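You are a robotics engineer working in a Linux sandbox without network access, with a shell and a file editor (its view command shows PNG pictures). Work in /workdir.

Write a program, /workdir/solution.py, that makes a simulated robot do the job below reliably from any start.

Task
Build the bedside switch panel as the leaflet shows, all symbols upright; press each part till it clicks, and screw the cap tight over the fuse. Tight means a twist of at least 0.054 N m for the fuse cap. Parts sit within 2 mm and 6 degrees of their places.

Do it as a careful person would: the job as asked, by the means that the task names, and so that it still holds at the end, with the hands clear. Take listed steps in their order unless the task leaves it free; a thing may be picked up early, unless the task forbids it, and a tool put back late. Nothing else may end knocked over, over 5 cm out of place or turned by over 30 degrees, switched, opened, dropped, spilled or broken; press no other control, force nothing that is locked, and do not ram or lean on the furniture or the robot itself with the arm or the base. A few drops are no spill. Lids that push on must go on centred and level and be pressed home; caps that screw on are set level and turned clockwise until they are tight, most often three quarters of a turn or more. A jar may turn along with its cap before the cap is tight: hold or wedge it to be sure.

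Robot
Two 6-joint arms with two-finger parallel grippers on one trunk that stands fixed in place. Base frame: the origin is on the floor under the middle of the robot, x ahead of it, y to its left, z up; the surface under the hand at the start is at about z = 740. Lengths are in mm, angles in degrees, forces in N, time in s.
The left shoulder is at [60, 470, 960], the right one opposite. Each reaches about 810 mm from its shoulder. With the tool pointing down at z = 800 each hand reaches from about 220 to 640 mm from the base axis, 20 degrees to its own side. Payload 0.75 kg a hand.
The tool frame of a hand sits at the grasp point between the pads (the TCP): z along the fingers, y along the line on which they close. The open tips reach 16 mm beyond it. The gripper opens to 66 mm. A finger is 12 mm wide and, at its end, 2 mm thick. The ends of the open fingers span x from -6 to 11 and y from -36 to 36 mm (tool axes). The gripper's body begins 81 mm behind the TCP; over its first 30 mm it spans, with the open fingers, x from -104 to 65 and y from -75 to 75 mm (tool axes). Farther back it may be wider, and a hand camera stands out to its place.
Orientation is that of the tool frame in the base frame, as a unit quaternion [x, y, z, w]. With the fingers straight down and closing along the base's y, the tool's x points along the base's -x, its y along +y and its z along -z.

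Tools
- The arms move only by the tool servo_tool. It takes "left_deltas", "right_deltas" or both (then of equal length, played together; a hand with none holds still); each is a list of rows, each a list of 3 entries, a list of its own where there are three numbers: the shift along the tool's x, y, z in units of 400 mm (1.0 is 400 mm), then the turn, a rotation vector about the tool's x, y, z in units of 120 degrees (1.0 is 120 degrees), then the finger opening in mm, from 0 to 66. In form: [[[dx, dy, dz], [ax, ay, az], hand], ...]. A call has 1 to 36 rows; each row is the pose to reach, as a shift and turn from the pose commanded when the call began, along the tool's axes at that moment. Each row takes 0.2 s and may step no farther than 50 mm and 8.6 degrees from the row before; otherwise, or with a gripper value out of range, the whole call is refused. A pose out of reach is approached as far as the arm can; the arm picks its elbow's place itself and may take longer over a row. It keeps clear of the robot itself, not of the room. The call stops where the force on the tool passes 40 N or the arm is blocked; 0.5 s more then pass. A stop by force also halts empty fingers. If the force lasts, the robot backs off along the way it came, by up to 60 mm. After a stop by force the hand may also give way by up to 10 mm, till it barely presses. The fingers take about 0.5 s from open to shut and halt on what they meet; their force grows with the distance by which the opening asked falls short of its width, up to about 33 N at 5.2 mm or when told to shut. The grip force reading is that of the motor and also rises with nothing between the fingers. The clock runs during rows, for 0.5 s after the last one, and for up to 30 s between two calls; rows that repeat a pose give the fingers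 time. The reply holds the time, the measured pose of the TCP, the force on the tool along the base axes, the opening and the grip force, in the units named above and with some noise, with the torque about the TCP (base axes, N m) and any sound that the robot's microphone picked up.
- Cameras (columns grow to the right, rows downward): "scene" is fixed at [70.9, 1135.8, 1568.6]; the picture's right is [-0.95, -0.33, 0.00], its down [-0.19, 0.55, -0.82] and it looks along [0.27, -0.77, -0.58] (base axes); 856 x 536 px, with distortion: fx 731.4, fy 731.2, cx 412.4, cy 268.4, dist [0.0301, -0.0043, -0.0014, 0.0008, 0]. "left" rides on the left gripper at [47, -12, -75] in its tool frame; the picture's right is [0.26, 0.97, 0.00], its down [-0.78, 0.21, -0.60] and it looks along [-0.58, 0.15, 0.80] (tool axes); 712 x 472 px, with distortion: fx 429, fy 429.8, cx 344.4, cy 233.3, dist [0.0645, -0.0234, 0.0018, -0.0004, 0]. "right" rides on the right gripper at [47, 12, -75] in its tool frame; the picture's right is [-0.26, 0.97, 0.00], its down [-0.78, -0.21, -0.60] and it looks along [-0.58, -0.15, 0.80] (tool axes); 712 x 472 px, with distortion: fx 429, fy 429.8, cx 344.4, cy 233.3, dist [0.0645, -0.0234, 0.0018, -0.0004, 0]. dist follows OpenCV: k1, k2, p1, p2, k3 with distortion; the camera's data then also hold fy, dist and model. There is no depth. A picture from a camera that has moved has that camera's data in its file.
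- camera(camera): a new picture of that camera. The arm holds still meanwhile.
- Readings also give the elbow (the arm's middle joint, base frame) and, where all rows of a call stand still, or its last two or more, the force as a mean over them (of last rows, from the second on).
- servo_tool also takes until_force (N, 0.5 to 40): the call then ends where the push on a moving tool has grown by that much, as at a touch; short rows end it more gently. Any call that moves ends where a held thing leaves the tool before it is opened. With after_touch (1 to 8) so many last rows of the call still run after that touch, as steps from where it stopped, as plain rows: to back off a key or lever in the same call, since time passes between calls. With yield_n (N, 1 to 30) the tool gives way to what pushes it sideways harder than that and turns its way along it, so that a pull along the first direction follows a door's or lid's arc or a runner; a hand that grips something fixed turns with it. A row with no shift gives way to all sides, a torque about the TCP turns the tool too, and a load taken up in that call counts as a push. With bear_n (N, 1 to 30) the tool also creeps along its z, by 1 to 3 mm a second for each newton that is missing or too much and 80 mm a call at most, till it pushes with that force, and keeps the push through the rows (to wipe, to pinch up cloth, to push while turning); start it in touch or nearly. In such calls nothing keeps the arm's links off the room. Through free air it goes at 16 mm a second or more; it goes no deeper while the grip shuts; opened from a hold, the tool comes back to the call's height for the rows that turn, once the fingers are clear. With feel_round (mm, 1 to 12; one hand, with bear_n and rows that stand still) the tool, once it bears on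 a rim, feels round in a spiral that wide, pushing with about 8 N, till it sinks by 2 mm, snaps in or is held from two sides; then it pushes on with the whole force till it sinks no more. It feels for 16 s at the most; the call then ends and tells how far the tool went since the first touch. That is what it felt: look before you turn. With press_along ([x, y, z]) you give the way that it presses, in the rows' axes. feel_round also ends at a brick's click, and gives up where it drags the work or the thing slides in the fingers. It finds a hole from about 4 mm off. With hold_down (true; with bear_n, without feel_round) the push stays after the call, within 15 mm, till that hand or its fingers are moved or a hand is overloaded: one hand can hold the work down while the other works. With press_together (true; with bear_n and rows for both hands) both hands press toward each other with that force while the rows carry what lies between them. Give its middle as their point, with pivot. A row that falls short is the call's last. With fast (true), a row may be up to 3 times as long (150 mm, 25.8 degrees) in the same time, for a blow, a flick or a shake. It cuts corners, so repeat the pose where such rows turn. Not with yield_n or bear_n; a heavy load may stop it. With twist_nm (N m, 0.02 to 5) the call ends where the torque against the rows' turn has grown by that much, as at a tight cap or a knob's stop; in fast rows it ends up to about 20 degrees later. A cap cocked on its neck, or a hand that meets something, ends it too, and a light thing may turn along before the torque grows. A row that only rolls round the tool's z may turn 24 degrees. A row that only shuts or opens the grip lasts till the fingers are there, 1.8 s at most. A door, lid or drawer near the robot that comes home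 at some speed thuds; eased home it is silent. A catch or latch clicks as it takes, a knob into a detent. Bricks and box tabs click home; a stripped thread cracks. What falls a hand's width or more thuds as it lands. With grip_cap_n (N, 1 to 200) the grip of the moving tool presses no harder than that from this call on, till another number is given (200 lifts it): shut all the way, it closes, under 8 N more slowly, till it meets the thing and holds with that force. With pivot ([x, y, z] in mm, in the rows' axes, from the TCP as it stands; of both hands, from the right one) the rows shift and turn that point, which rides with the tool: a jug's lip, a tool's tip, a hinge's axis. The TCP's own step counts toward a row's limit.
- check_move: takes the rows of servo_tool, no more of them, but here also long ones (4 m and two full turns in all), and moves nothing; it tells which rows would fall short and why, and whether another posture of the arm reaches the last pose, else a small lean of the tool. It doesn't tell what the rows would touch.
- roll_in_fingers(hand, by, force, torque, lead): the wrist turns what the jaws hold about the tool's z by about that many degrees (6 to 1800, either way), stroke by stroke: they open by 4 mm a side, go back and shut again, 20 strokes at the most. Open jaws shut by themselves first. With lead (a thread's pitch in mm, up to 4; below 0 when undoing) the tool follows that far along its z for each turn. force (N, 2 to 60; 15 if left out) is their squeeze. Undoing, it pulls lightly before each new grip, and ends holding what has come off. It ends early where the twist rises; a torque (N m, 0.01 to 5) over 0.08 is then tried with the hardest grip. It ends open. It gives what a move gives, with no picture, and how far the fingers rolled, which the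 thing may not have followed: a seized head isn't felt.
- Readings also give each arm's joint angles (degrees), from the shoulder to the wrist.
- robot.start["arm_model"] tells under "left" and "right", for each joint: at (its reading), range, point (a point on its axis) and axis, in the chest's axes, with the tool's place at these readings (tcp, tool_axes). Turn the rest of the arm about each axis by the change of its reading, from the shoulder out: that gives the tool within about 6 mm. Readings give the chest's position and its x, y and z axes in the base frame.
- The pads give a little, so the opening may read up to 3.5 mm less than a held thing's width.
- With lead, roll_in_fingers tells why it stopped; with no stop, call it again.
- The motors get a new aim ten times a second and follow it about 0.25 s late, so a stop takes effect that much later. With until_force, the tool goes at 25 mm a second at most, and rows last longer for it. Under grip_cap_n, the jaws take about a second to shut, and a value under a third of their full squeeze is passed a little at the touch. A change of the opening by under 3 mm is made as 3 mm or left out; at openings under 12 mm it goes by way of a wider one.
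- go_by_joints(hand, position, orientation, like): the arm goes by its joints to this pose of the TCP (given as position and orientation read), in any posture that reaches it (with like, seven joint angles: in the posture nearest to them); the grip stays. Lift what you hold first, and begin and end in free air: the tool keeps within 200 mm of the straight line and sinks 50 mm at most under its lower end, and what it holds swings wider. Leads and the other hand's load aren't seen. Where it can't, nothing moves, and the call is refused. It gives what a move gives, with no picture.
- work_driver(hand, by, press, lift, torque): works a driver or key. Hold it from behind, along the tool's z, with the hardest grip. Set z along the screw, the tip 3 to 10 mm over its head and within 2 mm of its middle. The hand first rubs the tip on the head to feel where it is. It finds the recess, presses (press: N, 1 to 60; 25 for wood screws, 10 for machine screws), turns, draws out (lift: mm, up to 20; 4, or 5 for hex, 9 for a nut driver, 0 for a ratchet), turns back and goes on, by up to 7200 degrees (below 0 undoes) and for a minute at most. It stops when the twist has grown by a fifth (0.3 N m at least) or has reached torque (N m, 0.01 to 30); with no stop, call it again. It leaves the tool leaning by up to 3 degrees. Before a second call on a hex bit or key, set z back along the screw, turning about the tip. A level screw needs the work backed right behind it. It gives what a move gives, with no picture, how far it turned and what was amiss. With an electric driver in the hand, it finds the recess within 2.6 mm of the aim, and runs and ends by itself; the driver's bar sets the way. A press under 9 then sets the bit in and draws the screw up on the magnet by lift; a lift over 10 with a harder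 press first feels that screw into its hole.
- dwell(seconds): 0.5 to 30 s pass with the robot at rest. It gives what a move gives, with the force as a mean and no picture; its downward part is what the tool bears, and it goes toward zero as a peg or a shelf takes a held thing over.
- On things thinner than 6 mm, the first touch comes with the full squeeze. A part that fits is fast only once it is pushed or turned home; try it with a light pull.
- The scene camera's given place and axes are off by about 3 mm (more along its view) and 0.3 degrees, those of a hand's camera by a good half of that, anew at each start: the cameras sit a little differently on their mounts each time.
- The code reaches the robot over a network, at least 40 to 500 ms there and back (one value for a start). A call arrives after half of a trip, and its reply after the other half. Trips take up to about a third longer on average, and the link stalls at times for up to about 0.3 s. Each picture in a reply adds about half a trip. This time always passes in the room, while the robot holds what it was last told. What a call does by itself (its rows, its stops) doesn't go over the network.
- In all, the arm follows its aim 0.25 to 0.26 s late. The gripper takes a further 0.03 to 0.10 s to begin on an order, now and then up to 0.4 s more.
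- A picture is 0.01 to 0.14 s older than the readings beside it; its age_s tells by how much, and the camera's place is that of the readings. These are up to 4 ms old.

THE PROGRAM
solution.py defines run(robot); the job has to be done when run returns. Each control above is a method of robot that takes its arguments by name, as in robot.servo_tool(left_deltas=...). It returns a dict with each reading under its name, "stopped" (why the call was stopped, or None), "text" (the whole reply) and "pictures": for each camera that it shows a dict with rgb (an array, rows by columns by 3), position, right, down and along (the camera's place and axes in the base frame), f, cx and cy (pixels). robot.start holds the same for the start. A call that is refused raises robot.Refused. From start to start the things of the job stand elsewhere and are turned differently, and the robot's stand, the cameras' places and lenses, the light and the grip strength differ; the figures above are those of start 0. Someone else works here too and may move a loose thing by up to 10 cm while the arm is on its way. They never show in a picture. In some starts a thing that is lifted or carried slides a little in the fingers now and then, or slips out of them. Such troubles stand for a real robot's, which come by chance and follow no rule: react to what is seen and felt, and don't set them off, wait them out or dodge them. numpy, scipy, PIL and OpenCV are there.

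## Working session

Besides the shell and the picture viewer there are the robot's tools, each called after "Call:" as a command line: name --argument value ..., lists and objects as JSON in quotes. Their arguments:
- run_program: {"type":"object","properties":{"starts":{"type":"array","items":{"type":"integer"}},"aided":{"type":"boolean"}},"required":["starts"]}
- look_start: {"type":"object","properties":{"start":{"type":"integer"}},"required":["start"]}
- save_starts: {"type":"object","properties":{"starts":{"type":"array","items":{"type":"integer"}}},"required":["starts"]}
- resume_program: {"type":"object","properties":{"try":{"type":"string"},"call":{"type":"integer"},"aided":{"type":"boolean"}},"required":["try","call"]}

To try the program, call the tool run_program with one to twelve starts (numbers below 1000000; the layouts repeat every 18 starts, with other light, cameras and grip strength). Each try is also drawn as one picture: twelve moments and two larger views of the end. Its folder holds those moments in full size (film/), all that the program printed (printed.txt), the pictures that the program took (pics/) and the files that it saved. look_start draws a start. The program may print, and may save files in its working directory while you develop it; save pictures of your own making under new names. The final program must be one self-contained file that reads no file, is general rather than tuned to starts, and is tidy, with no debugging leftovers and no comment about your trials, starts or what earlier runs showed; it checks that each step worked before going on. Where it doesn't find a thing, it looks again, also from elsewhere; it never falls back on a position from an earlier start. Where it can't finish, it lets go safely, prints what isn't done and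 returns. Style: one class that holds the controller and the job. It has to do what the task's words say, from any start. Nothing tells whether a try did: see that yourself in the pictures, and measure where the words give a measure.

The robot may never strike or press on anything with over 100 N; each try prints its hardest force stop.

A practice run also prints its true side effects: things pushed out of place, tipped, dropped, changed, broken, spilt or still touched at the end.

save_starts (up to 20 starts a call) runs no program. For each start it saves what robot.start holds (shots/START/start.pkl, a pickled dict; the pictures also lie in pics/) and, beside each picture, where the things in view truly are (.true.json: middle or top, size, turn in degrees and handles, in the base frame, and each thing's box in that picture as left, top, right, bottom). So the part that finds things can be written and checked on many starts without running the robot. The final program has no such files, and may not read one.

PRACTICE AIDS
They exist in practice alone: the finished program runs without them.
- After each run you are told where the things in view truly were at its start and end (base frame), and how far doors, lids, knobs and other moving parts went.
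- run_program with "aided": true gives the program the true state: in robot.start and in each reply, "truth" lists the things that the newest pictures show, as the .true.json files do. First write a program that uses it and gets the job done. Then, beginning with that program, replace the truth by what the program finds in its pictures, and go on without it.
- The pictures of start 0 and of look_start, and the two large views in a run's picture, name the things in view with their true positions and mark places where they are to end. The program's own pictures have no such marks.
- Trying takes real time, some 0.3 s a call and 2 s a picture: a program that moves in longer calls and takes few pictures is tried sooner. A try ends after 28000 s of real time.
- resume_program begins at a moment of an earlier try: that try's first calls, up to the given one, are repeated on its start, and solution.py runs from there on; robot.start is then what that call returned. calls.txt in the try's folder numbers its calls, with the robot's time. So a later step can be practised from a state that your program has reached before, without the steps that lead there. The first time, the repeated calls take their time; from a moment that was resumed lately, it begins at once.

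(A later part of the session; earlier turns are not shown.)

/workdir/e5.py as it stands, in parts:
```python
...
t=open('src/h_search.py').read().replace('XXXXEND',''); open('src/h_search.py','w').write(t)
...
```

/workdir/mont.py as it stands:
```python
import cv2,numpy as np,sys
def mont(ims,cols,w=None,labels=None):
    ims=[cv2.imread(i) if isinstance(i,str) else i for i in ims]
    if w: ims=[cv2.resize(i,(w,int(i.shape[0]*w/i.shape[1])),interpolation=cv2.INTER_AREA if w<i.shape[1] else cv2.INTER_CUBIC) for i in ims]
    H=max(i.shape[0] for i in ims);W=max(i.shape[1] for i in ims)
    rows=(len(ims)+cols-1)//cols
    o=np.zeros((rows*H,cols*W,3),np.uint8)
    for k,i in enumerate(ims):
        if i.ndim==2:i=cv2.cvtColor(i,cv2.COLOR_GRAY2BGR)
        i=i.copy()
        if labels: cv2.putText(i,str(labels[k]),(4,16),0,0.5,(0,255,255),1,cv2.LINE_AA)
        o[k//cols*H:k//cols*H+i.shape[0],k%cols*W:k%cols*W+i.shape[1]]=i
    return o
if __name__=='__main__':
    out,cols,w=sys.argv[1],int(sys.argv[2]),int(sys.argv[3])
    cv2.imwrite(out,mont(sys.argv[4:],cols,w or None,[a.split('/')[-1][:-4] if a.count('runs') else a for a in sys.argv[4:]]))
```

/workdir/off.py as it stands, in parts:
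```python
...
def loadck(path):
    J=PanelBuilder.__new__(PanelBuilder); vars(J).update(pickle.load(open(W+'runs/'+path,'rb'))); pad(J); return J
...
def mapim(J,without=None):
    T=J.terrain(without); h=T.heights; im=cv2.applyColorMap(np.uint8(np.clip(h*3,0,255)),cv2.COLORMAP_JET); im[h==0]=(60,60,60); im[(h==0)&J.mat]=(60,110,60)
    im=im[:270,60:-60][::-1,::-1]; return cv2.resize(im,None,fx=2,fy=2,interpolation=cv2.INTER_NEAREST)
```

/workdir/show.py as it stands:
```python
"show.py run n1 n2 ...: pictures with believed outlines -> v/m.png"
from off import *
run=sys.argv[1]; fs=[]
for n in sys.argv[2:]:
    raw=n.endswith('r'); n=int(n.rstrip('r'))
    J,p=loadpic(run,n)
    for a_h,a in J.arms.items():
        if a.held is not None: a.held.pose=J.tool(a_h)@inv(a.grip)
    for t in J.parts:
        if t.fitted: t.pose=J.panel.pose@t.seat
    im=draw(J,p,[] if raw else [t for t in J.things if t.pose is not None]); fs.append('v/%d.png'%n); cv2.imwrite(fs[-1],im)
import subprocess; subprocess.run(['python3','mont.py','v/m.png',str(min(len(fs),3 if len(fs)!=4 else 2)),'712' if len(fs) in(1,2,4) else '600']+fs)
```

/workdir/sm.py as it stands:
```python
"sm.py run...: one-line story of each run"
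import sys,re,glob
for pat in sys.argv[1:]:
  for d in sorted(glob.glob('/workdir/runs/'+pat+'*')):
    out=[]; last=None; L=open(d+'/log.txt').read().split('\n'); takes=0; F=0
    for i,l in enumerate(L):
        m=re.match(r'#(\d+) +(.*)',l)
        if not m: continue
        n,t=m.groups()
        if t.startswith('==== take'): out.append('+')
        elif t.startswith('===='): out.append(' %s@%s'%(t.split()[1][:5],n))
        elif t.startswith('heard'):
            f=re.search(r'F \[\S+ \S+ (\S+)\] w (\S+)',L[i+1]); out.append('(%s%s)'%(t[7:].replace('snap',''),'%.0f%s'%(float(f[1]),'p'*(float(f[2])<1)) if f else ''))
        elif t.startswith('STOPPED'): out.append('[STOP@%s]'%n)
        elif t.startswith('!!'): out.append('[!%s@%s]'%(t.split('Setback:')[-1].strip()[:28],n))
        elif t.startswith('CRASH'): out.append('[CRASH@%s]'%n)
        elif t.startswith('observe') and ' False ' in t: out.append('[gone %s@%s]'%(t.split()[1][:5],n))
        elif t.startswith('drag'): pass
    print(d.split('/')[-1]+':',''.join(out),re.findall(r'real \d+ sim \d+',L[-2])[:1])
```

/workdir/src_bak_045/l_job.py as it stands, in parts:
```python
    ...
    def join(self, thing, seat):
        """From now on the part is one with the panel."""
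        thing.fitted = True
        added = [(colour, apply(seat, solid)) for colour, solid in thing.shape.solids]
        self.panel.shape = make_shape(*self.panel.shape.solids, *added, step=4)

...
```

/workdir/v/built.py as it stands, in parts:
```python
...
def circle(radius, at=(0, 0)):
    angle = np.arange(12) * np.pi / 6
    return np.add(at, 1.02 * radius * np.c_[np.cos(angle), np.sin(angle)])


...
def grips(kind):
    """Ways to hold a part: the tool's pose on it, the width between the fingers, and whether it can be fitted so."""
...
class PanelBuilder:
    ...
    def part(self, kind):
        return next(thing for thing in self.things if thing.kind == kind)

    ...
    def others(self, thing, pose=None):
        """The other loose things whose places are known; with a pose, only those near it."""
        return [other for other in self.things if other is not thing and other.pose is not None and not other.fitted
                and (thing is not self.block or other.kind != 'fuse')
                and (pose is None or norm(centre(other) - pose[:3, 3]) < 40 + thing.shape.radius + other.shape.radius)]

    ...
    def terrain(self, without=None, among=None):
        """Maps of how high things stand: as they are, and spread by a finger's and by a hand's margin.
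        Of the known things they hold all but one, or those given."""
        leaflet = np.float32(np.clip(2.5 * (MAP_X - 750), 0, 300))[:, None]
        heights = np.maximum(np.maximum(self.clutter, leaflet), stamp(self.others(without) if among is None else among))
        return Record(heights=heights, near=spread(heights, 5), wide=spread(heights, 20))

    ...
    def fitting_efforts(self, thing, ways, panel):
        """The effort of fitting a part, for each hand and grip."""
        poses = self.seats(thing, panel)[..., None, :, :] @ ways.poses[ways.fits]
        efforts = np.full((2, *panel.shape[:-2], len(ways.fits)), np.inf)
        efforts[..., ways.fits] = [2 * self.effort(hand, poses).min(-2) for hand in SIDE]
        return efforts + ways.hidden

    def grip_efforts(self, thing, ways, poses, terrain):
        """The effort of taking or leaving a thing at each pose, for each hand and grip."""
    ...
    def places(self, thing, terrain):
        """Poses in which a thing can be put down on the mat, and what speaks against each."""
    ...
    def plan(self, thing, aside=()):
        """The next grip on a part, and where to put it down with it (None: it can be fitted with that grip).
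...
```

```bash
cd /workdir; python3 sm.py 070 | cut -c1-900; grep FINAL runs/070*/log.txt; grep -n "==== cooling" runs/070_start32/log.txt | head -1; awk '/==== cooling/{f=1} f' runs/070_start32/log.txt | grep -v "slide push" | cut -c1-150 | head -40
```

```text
070_start18:  surve@0 base@67++++ frame@157 inser@167(21) light@180++ inser@211(28p) light@239+ inser@258(24p) lamp@287++ inser@319(19) cooli@334+ inser@356(20) regul@374 inser@380(18) socke@397 inser@405(25) charg@425++ inser@454(27) priva@472+ inser@491() house@508+ inser@529(26p) holde@558+ inser@578(33p) cover@604 inser@614(19p) fuse@664 inser@671 cap@686 inser@692 turn@699 knob@831 inser@838[STOP@867][STOP@875][STOP@884][STOP@892][STOP@899] press@900(23p) clear@912 end@917 end@917 ['real 1660 sim 1406']
070_start23:  surve@0 base@67++++++ frame@187 inser@193(23) light@210+ inser@230(18) light@247++ inser@278(24) lamp@295+ inser@315(20) cooli@331+ inser@352(19) regul@370 inser@378(23) socke@397 inser@405(28p) charg@433 inser@441(23) priva@456++ inser@488(28) house@505+ inser@525(22) holde@542++ inser@572[!the panel is not as it was@574]+ inser@597(20) cover@618+ inser@637(20p) fuse@662 inser@669 cap@684 inser@690 turn@697 knob@829 inser@835(14) clear@848 end@852 end@852 ['real 1663 sim 1398']
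070_start29:  surve@0 base@68+++ frame@150 inser@159[!the panel is not as it was@182][gone base@230][gone base@272][!it is nowhere to be seen@272][gone base@314][gone base@356][!it is nowhere to be seen@356][gone base@398][gone base@440][!it is nowhere to be seen@440][gone base@482][gone base@524][!it is nowhere to be seen@524][gone base@566][gone base@608][!it is nowhere to be seen@608][gone base@650][gone base@692][!it is nowhere to be seen@692] clear@692[gone base@734][gone base@776][!it is nowhere to be seen@776][gone base@818][gone base@860][!it is nowhere to be seen@860][gone base@902][gone base@944][!it is nowhere to be seen@944] end@944 end@944 ['real 1638 sim 1474']
070_start32:  surve@0 base@65++++[gone base@174]++ frame@240 inser@247(17p) light@274 inser@281(19) light@295++ inser@327(21) lamp@343 inser@351(22) cooli@366++++[!no grip leads to its seat@437]+++++[!no grip leads to its seat@506]+++++[!no grip leads to its seat@574]+++++[!no grip leads to its seat@637]+++++[!no grip leads to its seat@703]+++++[!no grip leads to its seat@770]+++++[!no grip leads to its seat@837] clear@837 end@839 end@839 ['real 1480 sim 1330']
runs/070_start18/log.txt:#915 FINAL []
runs/070_start23/log.txt:#850 FINAL []
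158:#366 ==== cooling real 860 sim 688
#366 ==== cooling real 860 sim 688
#366   plan cooling left lean 0 q [31.0 51.0 67.0 -1.0 62.0 142.0] -> [522.3 145.0 9.5] y-0.0 t86.0 2.2s
#369   find cooling True [529.6 180.3 9.5] y-67.8 t86.0
#369   observe cooling True 0.55/132 [529.6 180.3 9.5] y-67.8 t86.0  moved 1.6 0.3 | true cooling d=[-1.9 3.4 -0.3] y-68 t86 z739.0
#377   hold cooling w 43.9 0.19/105 [-0.4 -0.3 -0.2 -0.4 0.2 -0.7] | true cooling d=[-1.1 2.7 0.1] y0 t86 z760.0
#382 ==== take cooling real 893 sim 724
#382   plan cooling left lean 0 q [37.0 54.0 61.0 -1.0 65.0 -143.0] -> [522.3 145.0 9.5] y-0.0 t86.0 1.8s
#384   find cooling True [520.6 145.8 9.5] y0.2 t86.0
#384   observe cooling True 0.54/132 [520.6 145.8 9.5] y0.2 t86.0  moved 0.9 0.2 | true cooling d=[-1.7 2.8 -0.3] y0 t86 z739.0
#392   hold cooling w 43.9 0.20/111 [-1.0 -0.2 1.7 0.1 0.1 -0.1] | true cooling d=[-1.8 3.5 -0.9] y-4 t86 z761.0
#396 ==== take cooling real 910 sim 742
#396   plan cooling left lean 0 q [37.0 54.0 61.0 -1.0 65.0 -143.0] -> [522.3 145.0 9.5] y-0.0 t86.0 1.8s
#398   find cooling True [521.5 145.5 9.5] y-0.1 t86.0
#398   observe cooling True 0.55/133 [521.5 145.5 9.5] y-0.1 t86.0  moved 0.9 0.1 | true cooling d=[-1.8 2.5 -0.3] y0 t86 z739.0
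#405   hold cooling w 43.9 0.18/106 [-0.7 0.3 -0.0 1.1 0.0 0.6] | true cooling d=[-1.3 3.4 -0.5] y-2 t86 z761.0
#409 ==== take cooling real 928 sim 759
#409   plan cooling left lean 0 q [37.0 54.0 60.0 -1.0 66.0 -143.0] -> [522.3 145.0 9.5] y-0.0 t86.0 1.5s
#411   find cooling True [523.5 144.3 9.5] y0.1 t86.0
#411   observe cooling True 0.54/132 [523.5 144.3 9.5] y0.1 t86.0  moved 0.5 0.1 | true cooling d=[-1.8 3.3 -0.3] y0 t86 z739.0
#417   hold cooling w 43.9 0.18/104 [0.9 0.5 0.1 1.0 0.8 -0.1] | true cooling d=[-1.8 3.3 -0.2] y-10 t85 z759.0
#422 ==== take cooling real 946 sim 777
#422   plan cooling left lean 0 q [37.0 54.0 60.0 -1.0 65.0 -143.0] -> [522.3 145.0 9.5] y-0.0 t86.0 1.4s
#424   find cooling True [524.3 144.6 9.5] y-0.3 t86.0
#424   observe cooling True 0.54/133 [524.3 144.6 9.5] y-0.3 t86.0  moved 1.2 0.3 | true cooling d=[-2.0 3.7 -0.3] y0 t86 z739.0
#433   hold cooling w 43.9 0.14/110 [1.4 0.8 -0.0 0.4 1.2 0.6] | true cooling d=[-2.1 2.7 -0.5] y3 t86 z760.0
#437 !! SETBACK <run_path>.Setback: no grip leads to its seat
#437 ==== take cooling real 964 sim 796
#437   plan cooling left lean 0 q [37.0 54.0 61.0 -1.0 65.0 -143.0] -> [522.3 145.0 9.5] y-0.0 t86.0 1.6s
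#439   find cooling True [522.8 144.3 9.5] y0.3 t86.0
#439   observe cooling True 0.56/132 [522.8 144.3 9.5] y0.3 t86.0  moved 1.5 0.3 | true cooling d=[-1.5 3.2 -0.3] y0 t86 z739.0
#446   hold cooling w 43.9 0.19/107 [0.2 0.3 0.1 -0.7 0.7 -0.6] | true cooling d=[-1.4 2.9 -0.2] y2 t86 z762.0
#450 ==== take cooling real 980 sim 813
#450   plan cooling left lean 0 q [37.0 54.0 61.0 -1.0 65.0 -143.0] -> [522.3 145.0 9.5] y-0.0 t86.0 1.6s
#452   find cooling True [522.1 145.9 9.5] y0.3 t86.0
#452   observe cooling True 0.51/132 [522.1 145.9 9.5] y0.3 t86.0  moved 0.6 0.3 | true cooling d=[-2.2 2.8 -0.3] y0 t86 z739.0
#461   hold cooling w 43.9 0.20/111 [-0.5 0.0 1.2 -0.5 0.7 -0.2] | true cooling d=[-1.4 3.1 0.1] y0 t86 z762.0
#466 ==== take cooling real 999 sim 833
#466   plan cooling left lean 0 q [37.0 54.0 60.0 -1.0 65.0 -143.0] -> [522.3 145.0 9.5] y-0.0 t86.0 1.7s
#468   find cooling True [523.3 145.4 9.5] y0.2 t86.0
#468   observe cooling True 0.53/133 [523.3 145.4 9.5] y0.2 t86.0  moved 0.3 0.2 | true cooling d=[-2.0 3.4 -0.3] y0 t86 z739.0
```

```bash
cd /workdir; awk '/==== base/{f=1} f' runs/070_start29/log.txt | grep -v "slide push" | grep -E "drag|berth|base|frame|SETB|aim|calib" | cut -c1-150 | head -40
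```

```text
#68 ==== base real 312 sim 148
#68 berth [440.0 45.0 0.0] y-178.7 t0.0
#68   drag left [97.0 8.1 53.2] -> [440.0 45.2 0.0] y-178.6 t0.0
#82   drag left [97.0 8.1 53.2] -> [440.0 45.2 0.0] y-178.6 t0.0
#100   drag left [97.0 8.1 53.2] -> [440.0 45.2 0.0] y-178.6 t0.0
#114   drag left [97.0 8.1 53.2] -> [440.0 45.2 0.0] y-178.6 t0.0
#118 ==== take base real 415 sim 253
#118   drag left [97.0 8.1 53.2] -> [440.0 45.2 0.0] y-178.6 t0.0
#120   observe base True 0.93/127 [482.4 49.5 0.0] y-178.7 t0.0  moved 0.6 0.0 | true base d=[-8.6 4.0 0.0] y-179 t0 z740.0
#133   observe base True 0.86/478 [435.7 46.9 -0.0] y-178.5 t0.0  moved 4.6 0.2 | true base d=[-8.3 4.4 -0.0] y-179 t0 z740.0
#133 berth [440.0 30.0 0.0] y-178.5 t0.0
#150 calibrate 6 share 1.00 ['[435.7 46.9 0.0] y-178.5 t0.0']
#150 ==== frame real 471 sim 309
#150   plan frame left lean 0 q [18.0 55.0 59.0 3.0 63.0 110.0] -> None 0.0s
#153   observe frame True 0.88/372 [583.6 303.7 0.0] y-88.0 t0.0  moved 0.2 0.0 | true frame d=[-9.4 5.7 0.5] y-88 t0 z740.0
#159 ==== insert frame real 484 sim 327
#161   hold frame w 28.4 0.88/212 [-0.8 0.1 0.7 0.3 -0.2 0.1] | true frame d=[-7.9 3.9 -0.1] y-179 t0 z807.0
#161   aim 0.59/32 panel moved [0.7 -0.3 0.4 0.0 -0.0 -0.3]
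#163   aim 0.79/132 panel moved [-0.5 -0.0 -0.3 -0.0 0.1 0.1]
#182   aloft frame True 0.84/1456 off [0.3 0.1 1.6 -0.1 -0.1 -0.1] | true frame d=[-8.1 3.8 0.1] y-179 t0 z788.0
#182   aim 0.48/109 panel moved [-4.5 1.6 0.1 -0.0 0.0 0.8]
#182 !! SETBACK <run_path>.Setback: the panel is not as it was
#230   find base False [436.3 46.8 0.0] y-178.5 t0.0
#230   observe base False 0.57/105 [436.3 46.8 0.0] y-178.5 t0.0  moved 0.0 0.0 | true base d=[-7.7 4.3 0.0] y-179 t0 z740.0
#272   find base False [436.2 46.9 0.0] y-178.5 t0.0
#272   observe base False 0.56/98 [436.2 46.9 0.0] y-178.5 t0.0  moved 0.0 0.0 | true base d=[-7.8 4.4 0.0] y-179 t0 z740.0
#272 !! SETBACK <run_path>.Setback: it is nowhere to be seen
#314   find base False [436.3 46.9 0.0] y-178.5 t0.0
#314   observe base False 0.54/97 [436.3 46.9 0.0] y-178.5 t0.0  moved 0.0 0.0 | true base d=[-7.7 4.4 0.0] y-179 t0 z740.0
#356   find base False [436.2 46.9 0.0] y-178.5 t0.0
#356   observe base False 0.56/96 [436.2 46.9 0.0] y-178.5 t0.0  moved 0.0 0.0 | true base d=[-7.8 4.4 0.0] y-179 t0 z740.0
#356 !! SETBACK <run_path>.Setback: it is nowhere to be seen
#398   find base False [436.2 46.9 0.0] y-178.5 t0.0
#398   observe base False 0.56/93 [436.2 46.9 0.0] y-178.5 t0.0  moved 0.0 0.0 | true base d=[-7.8 4.4 0.0] y-179 t0 z740.0
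#440   find base False [436.2 46.9 0.0] y-178.5 t0.0
#440   observe base False 0.58/107 [436.2 46.9 0.0] y-178.5 t0.0  moved 0.0 0.0 | true base d=[-7.8 4.4 0.0] y-179 t0 z740.0
#440 !! SETBACK <run_path>.Setback: it is nowhere to be seen
#482   find base False [436.2 46.9 0.0] y-178.5 t0.0
#482   observe base False 0.57/103 [436.2 46.9 0.0] y-178.5 t0.0  moved 0.0 0.0 | true base d=[-7.8 4.4 0.0] y-179 t0 z740.0
#524   find base False [436.3 46.9 0.0] y-178.5 t0.0
```

```bash
cd /workdir; python3 show.py 070_start32 384 392; cp v/m.png v/m1.png; python3 show.py 070_start29 178 180 182 >/dev/null; cp v/m.png v/m2.png; python3 - <<'E'
import cv2,numpy as np
a=cv2.imread('/workdir/v/m1.png'); b=cv2.imread('/workdir/v/m2.png'); b=cv2.resize(b,(a.shape[1],int(b.shape[0]*a.shape[1]/b.shape[1])))
cv2.imwrite('/workdir/v/m.png',np.vstack([a,b]))
E
```

```text
(no output)
```

View /workdir/v/m.png

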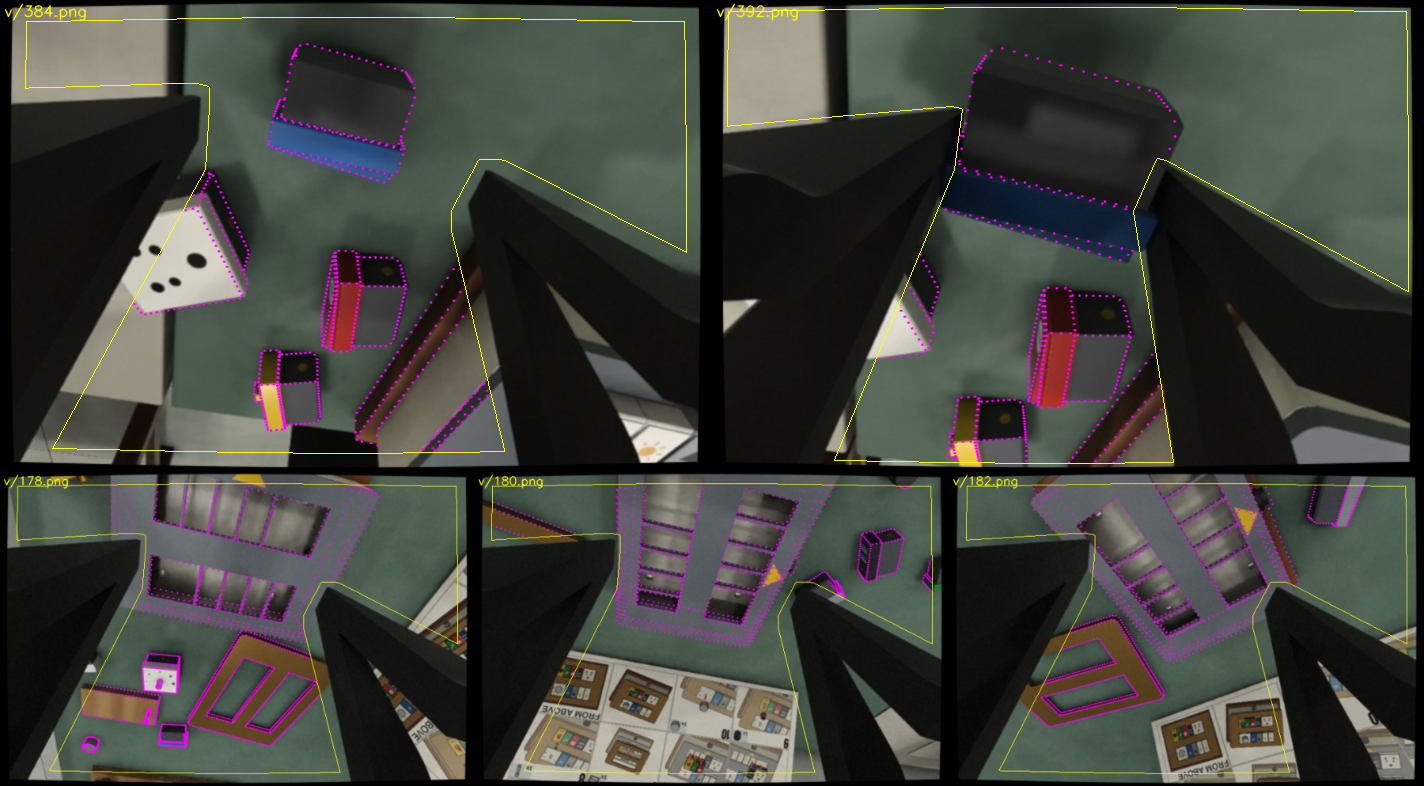

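```bash
cd /workdir; cat > an33.py <<'E'
from off import *
J=loadck('070_start32/ck_396.pkl'); t=J.part('cooling'); J.setbacks=0
print(t.pose,t.known)
p=J.plan(t); print(p.spot); print(p.grip)
ways=grips('cooling'); T=J.terrain(t)
for name,q in (('now',t.pose),('spot',p.spot)):
    e=J.grip_efforts(t,ways,q[None],T)[:,0]; print(name,[(s,k,round(e[s,k],2)) for s,k in zip(*np.nonzero(np.isfinite(e)))])
h=J.fitting_efforts(t,ways,J.panel.pose); print([(s,k,round(h[s,k],2)) for s,k in zip(*np.nonzero(np.isfinite(h)))])
E
python3 an33.py | sed 's/np.int64//g; s/np.float64//g; s/[()]//g'
```

```text
[[  0.07   0.    -1.   522.38]
 [  0.     1.     0.   145.79]
 [  1.     0.     0.07 749.45]
 [  0.     0.     0.     1.  ]] False
[[  0.07   0.    -1.   522.31]
 [  0.     1.     0.   145.  ]
 [  1.     0.     0.07 749.45]
 [  0.     0.     0.     1.  ]]
[[ 0.07  0.   -1.   10.97]
 [ 0.   -1.   -0.    0.  ]
 [-1.    0.   -0.07 23.77]
 [ 0.    0.    0.    1.  ]]
now [0, 24, 1.49, 0, 26, 1.45, 0, 28, 1.45]
spot [0, 24, 1.5, 0, 26, 1.45, 0, 28, 1.45]
[0, 7, 1.16, 0, 9, 1.16, 0, 11, 0.94, 0, 13, 0.94, 1, 0, 0.49, 1, 1, 0.49, 1, 2, 0.28, 1, 3, 1.44, 1, 4, 0.28, 1, 5, 1.44, 1, 6, 0.31, 1, 8, 0.31, 1, 10, 0.62, 1, 12, 0.62]
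```

```bash
cd /workdir; cat >> an33.py <<'E'
T=J.terrain(among=J.others(t)); poses,dr=J.places(t,T); print(len(poses))
eff=np.concatenate([J.grip_efforts(t,ways,s,T) for s in np.array_split(poses,12)],1)
hold=h.copy()
for it in range(5):
    onward=eff+(dr+(eff+hold[:,None]).min((0,2)).clip(max=30))[:,None]; hold=np.minimum(hold,onward.min(1)); print(it,hold[0,14:32].round(1))
im=mapim(J,t)
for q in poses: cv2.circle(im,(int((800-150-q[1,3])/2.5*2),int((100+675-q[0,3])/2.5*2)),1,(255,255,255),-1)
cv2.imwrite('v/map.png',im[:420])
E
python3 an33.py | tail -6
```

```text
2550
0 [32.2 32.7 32.7  4.6 32.4 32.5 32.5  4.9 32.3 31.8 31.8 32.3 31.8 31.8 31.8 31.8 31.8 32.3]
1 [ 8.1 10.  32.7  4.6  8.4 32.5 32.5  4.9 32.3 31.8 31.8 32.3 31.8 31.8 31.8 31.8 31.8 32.3]
2 [ 8.1 10.  13.5  4.6  8.4 14.8 32.5  4.9 32.3 14.8 31.8 15.1 31.8 31.8 31.8 31.8 31.8 32.3]
3 [ 8.1 10.  13.5  4.6  8.4 14.8 18.3  4.9 18.6 14.8 18.2 15.1 31.8 18.1 31.8 18.1 31.8 19.7]
4 [ 8.1 10.  13.5  4.6  8.4 14.8 18.3  4.9 18.6 14.8 18.2 15.1 21.6 18.1 21.6 18.1 23.5 19.7]
```

View /workdir/v/map.png

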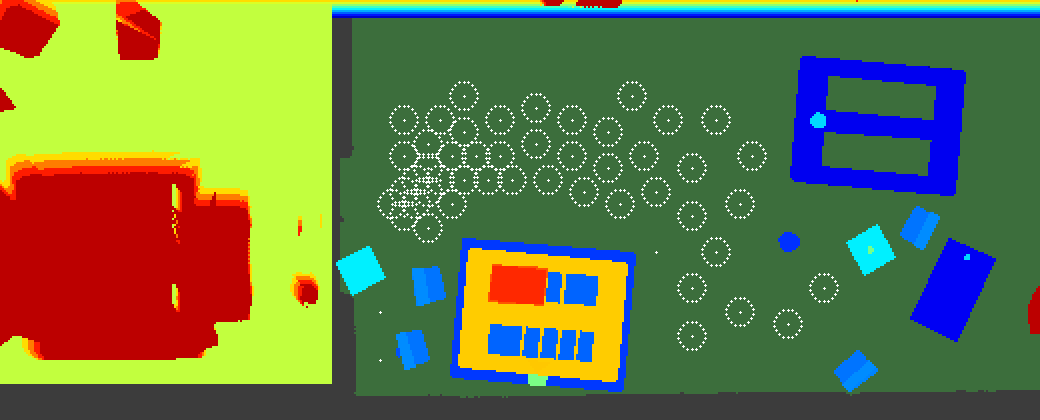

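```bash
cd /workdir; python3 - <<'E'
import glob,re,numpy as np
for f in sorted(glob.glob('runs/06[4-9]*/log.txt')+glob.glob('runs/070*/log.txt')):
    t=open(f).read()
    h=[(m[0],float(m[1])) for m in re.findall(r'hold (\w+) w \S+ (\S+)/\d+',t)]
    o=[float(m) for m in re.findall(r'observe \w+ \w+ (\S+)/\d+',t)]
    a=[float(m[0]) for m in re.findall(r'aim (\S+)/(\d+)',t) if int(m[1])>=60]
    if h: print(f[5:-8],'hold med %.2f'%np.median([x for _,x in h]),'obs med %.2f'%np.median(o),'aim min %.2f med %.2f'%(min(a),np.median(a)),'low:',' '.join('%s%.2f'%(k[:3],x) for k,x in h if x<0.47)[:110])
E
awk '/==== insert holder/{f=1} f' runs/070_start23/log.txt | grep -v "slide push" | cut -c1-150 | head -8; awk '/==== insert knob/{f=1} f' runs/070_start18/log.txt | cut -c1-120 | grep -v "push [0-9][0-9]\?\.0.* w 0.0" | head -40
```

```text
064_start15 hold med 0.75 obs med 0.77 aim min 0.66 med 0.72 low: reg0.32
064_start17 hold med 0.79 obs med 0.79 aim min 0.66 med 0.74 low: fus0.36
064_start2 hold med 0.77 obs med 0.81 aim min 0.59 med 0.73 low: fus0.35
064_start3 hold med 0.78 obs med 0.81 aim min 0.63 med 0.79 low: fus0.40
066_start15 hold med 0.77 obs med 0.80 aim min 0.59 med 0.78 low: coo0.13 fus0.27
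066_start4 hold med 0.75 obs med 0.76 aim min 0.64 med 0.73 low: hou0.20 cha0.10 fus0.44 cap0.33
066_start6 hold med 0.74 obs med 0.79 aim min 0.63 med 0.76 low: lam0.46 lig0.35 fus0.35
066_start7 hold med 0.71 obs med 0.60 aim min 0.65 med 0.74 low: lig0.32 lig0.24 lam0.24
067_start10 hold med 0.80 obs med 0.84 aim min 0.52 med 0.78 low: 
067_start15 hold med 0.75 obs med 0.77 aim min 0.19 med 0.76 low: lig0.44 cap0.23 fus0.42
067_start7 hold med 0.73 obs med 0.72 aim min 0.53 med 0.72 low: cha0.40 fra0.30 lig0.29 lam0.36 lam0.09 lam0.23 fus0.35
067_start9 hold med 0.75 obs med 0.74 aim min 0.57 med 0.73 low: cha0.28 fus0.23 cap0.21
068_start10 hold med 0.81 obs med 0.81 aim min 0.69 med 0.82 low: reg0.36 fus0.40
068_start12 hold med 0.74 obs med 0.79 aim min 0.23 med 0.77 low: cap0.27 lig0.22 cha0.14 hol0.38 fus0.40
068_start14 hold med 0.83 obs med 0.75 aim min 0.58 med 0.75 low: lig0.27
068_start33 hold med 0.82 obs med 0.81 aim min 0.68 med 0.80 low: fus0.45
069_start14 hold med 0.76 obs med 0.76 aim min 0.63 med 0.74 low: fra0.20 pri0.14 fus0.35 fus0.35 fus0.33 cap0.29
069_start19 hold med 0.68 obs med 0.75 aim min 0.57 med 0.69 low: cap0.17 kno0.21 lam0.25 pri0.12 hou0.25 fus0.32 cap0.32
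069_start22 hold med 0.77 obs med 0.78 aim min 0.67 med 0.79 low: fus0.34
069_start26 hold med 0.76 obs med 0.78 aim min 0.61 med 0.73 low: hou0.43 fus0.42
070_start18 hold med 0.77 obs med 0.75 aim min 0.57 med 0.75 low: lig0.28 coo0.37 pri0.09 fus0.23
070_start23 hold med 0.71 obs med 0.76 aim min 0.38 med 0.71 low: hou0.26 cha0.16 lam0.34 fus0.34 cap0.23
070_start29 hold med 0.74 obs med 0.56 aim min 0.48 med 0.64 low: 
070_start32 hold med 0.20 obs med 0.61 aim min 0.68 med 0.75 low: lam0.13 lig0.31 coo0.19 coo0.20 coo0.18 coo0.18 coo0.14 coo0.19 coo0.20 coo0.18 coo0.19 coo0.19 coo0.18 coo0.1
#572 ==== insert holder real 1100 sim 962
#574   hold holder w 43.8 0.67/108 [0.0 -0.4 1.0 -1.4 0.0 0.1] | true holder d=[-2.7 4.8 1.4] y-93 t0 z819.0
#574   aim 0.38/144 panel moved [-1.7 -2.8 0.7 0.1 -0.0 0.4]
#574 !! SETBACK <run_path>.Setback: the panel is not as it was
#585   observe base True 0.74/1793 [363.6 -9.5 0.0] y-92.8 t0.0  moved 0.3 0.0 | true base d=[-2.9 3.5 13.3] y-93 t0 z740.0
#588   hold holder w 43.8 0.78/108 [0.1 1.2 -0.1 0.8 0.1 0.2] | true holder d=[-4.1 2.6 1.4] y80 t1 z761.0
#592 ==== take holder real 1228 sim 1043
#592   plan holder left lean 20 q [37.0 27.0 114.0 -20.0 51.0 130.0] -> None 0.0s
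#838 ==== insert knob real 1552 sim 1301
#840   hold knob w 22.3 0.75/76 [-0.7 0.2 0.2 -0.2 -1.9 -1.7] | true knob d=[-4.4 -1.8 0.7] y-82 t0 z830.0
#840   aim 0.85/224 panel moved [0.2 0.3 0.8 0.2 -0.0 -0.0]
#841     slide push 0.0 miss [1.9 0.3 -0.5] F [7.6 12.3 -3.4] w 22.3
#842     slide push 0.0 miss [0.8 -0.7 -0.8] F [8.0 11.8 -3.0] w 22.3
#843     slide push 0.0 miss [0.6 -0.6 -1.2] F [-0.1 0.1 -2.3] w 22.3
#844     slide push 0.0 miss [1.2 1.1 2.9] F [-4.4 -7.2 3.9] w 22.3
#845     wiggle 4 miss [-0.9 -1.2 1.0] F [-1.1 -1.6 -1.1]
#846     slide push 0.0 miss [-0.6 -0.2 -0.2] F [-3.6 -5.9 1.9] w 22.3
#847     slide push 0.0 miss [-0.7 -0.5 -0.8] F [-4.5 -6.6 1.1] w 22.3
#848     slide push 2.0 miss [0.2 -0.1 0.6] F [0.3 1.7 8.0] w 22.3
#849     slide push 7.0 miss [0.4 0.1 0.4] F [1.2 2.0 11.0] w 22.3
#850     slide push 12.0 miss [0.1 -0.2 0.3] F [-0.9 -2.7 11.6] w 22.3
#851     slide push 17.0 miss [0.0 -0.4 0.2] F [4.4 7.1 15.8] w 22.3
#852     slide push 22.0 miss [-0.3 -0.2 0.1] F [2.6 3.9 22.5] w 22.3
#867    STOPPED stopped in row 1 (right hand): the force on the tool passed its limit at 45 N (the readings are from aft
#867     slide push 37.0 miss [-2.2 -0.6 1.6] F [-1.6 -2.1 3.4] w 0.4
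#868    press_on [45.0 35.0 83.6] gap 1.6 12 0
#875    STOPPED stopped in row 1 (right hand): the force on the tool passed its limit at 46 N (the readings are from aft
#876    press_on [45.0 35.0 83.6] gap 1.3 12 0
#884    STOPPED stopped in row 1 (right hand): the force on the tool passed its limit at 42 N (the readings are from aft
#885    press_on [45.0 35.0 83.6] gap 1.3 12 0
#890     slide push 15.0 miss [-1.7 -1.4 -0.4] F [-4.8 -5.8 24.2] w 0.2
#891     slide push 28.0 miss [-1.8 -1.3 -0.6] F [-8.3 -11.9 36.2] w 0.2
#892    STOPPED stopped in row 1 (right hand): the force on the tool passed its limit at 43 N (the readings are from aft
#892     slide push 41.0 miss [-1.6 -1.4 1.2] F [-1.8 -3.2 4.0] w 0.2
#893    press_on [45.0 35.0 83.6] gap 1.2 12 0
#898     slide push 24.0 miss [-1.7 -1.5 -0.6] F [-2.9 -3.2 32.9] w 0.2
#899    STOPPED stopped in row 1 (right hand): the force on the tool passed its limit at 48 N (the readings are from aft
#899     slide push 46.0 miss [-1.6 -1.4 1.2] F [-1.6 -1.2 4.2] w 0.2
#900    press_on [45.0 35.0 83.6] gap 1.2 12 0
#900 ==== pressing what is loose real 1633 sim 1370
#910     heard: snap
#912    press_on [45.0 35.0 83.6] gap -0.9 13 0
#912 ==== clearing the hands real 1651 sim 1391
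#915 FINAL []
#917 ==== end real 1659 sim 1406
#917 cpu 179 rss 616
#917 ==== end real 1660 sim 1406
```

```bash
cd /workdir; ls; wc -l src/*.py; cat mk.py; cat ed.py
```

```text
C004.pkl
C005.pkl
__pycache__
aimv.py
an1.py
an10.py
an11.py
an12.py
an13.py
an14.py
an15.py
an16.py
an17.py
an18.py
an19.py
an2.py
an20.py
an21.py
an22.py
an23.py
an24.py
an25.py
an26.py
an27.py
an28.py
an29.py
an3.py
an30.py
an31.py
an32.py
an33.py
an34.py
an3b.py
an4.py
an5.py
an6.py
an7.py
an8.py
an9.py
cal10.pkl
crop.py
dev.py
devwrap.py
e1.py
e2.py
e3.py
e4.py
e5.py
e6.py
e7.py
e8.py
ed.py
exp.py
exp2.py
fit0.py
kin.py
lg.sh
log.txt
mk.py
mont.py
mount.pkl
off.py
p1.py
pics
q.pkl
runs
s1.py
shots
show.py
sm.py
snd.py
solution.py
src
src_bak_040
src_bak_045
src_bak_055
src_bak_063
src_bak_068
start0
t.py
tr.py
truth.py
v
vis0.py
   190 src/a_geometry.py
   262 src/b_shapes.py
   127 src/c_optics.py
    30 src/d_0init.py
   147 src/d_motion.py
    59 src/e_look.py
    62 src/f_fit.py
    59 src/g_calibrate.py
   207 src/h_search.py
    66 src/i_map.py
   133 src/j_plan.py
   324 src/k_handle.py
   366 src/l_job.py
  2032 total
"mk.py final | mk.py dev [stop=..] [resume=..] [script=file] [max=n]"
import sys,glob
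src=''.join(open(f).read() for f in sorted(glob.glob('/workdir/src/*.py')))
if sys.argv[1]=='dev':
    o=dict(a.split('=') for a in sys.argv[2:])
    src+='\n'+open('/workdir/devwrap.py').read()+'\nSTOP_AT=%r; RESUME=%r; MAX_SETBACKS=%s; SCRIPT=None\n'%(o.get('stop'),o.get('resume'),o.get('max',6))+(open(o['script']).read() if 'script' in o else '')
compile(src,'solution.py','exec'); open('/workdir/solution.py','w').write(src); print(len(src.split('\n')),'lines')
def sub(f,a,b,c=1):
    f=f if '/' in f or f=='devwrap.py' else 'src/'+f
    t=open(f).read(); assert t.count(a)>=1,(f,a); open(f,'w').write(t.replace(a,b) if c==0 else t.replace(a,b,c))
def cut(f,a,b,new):
    "replace from the start of a up to the start of b (None: end of file)"
    f=f if '/' in f or f=='devwrap.py' else 'src/'+f
    t=open(f).read(); i=t.index(a); j=len(t) if b is None else t.index(b,i+1); open(f,'w').write(t[:i]+new+t[j:])
```

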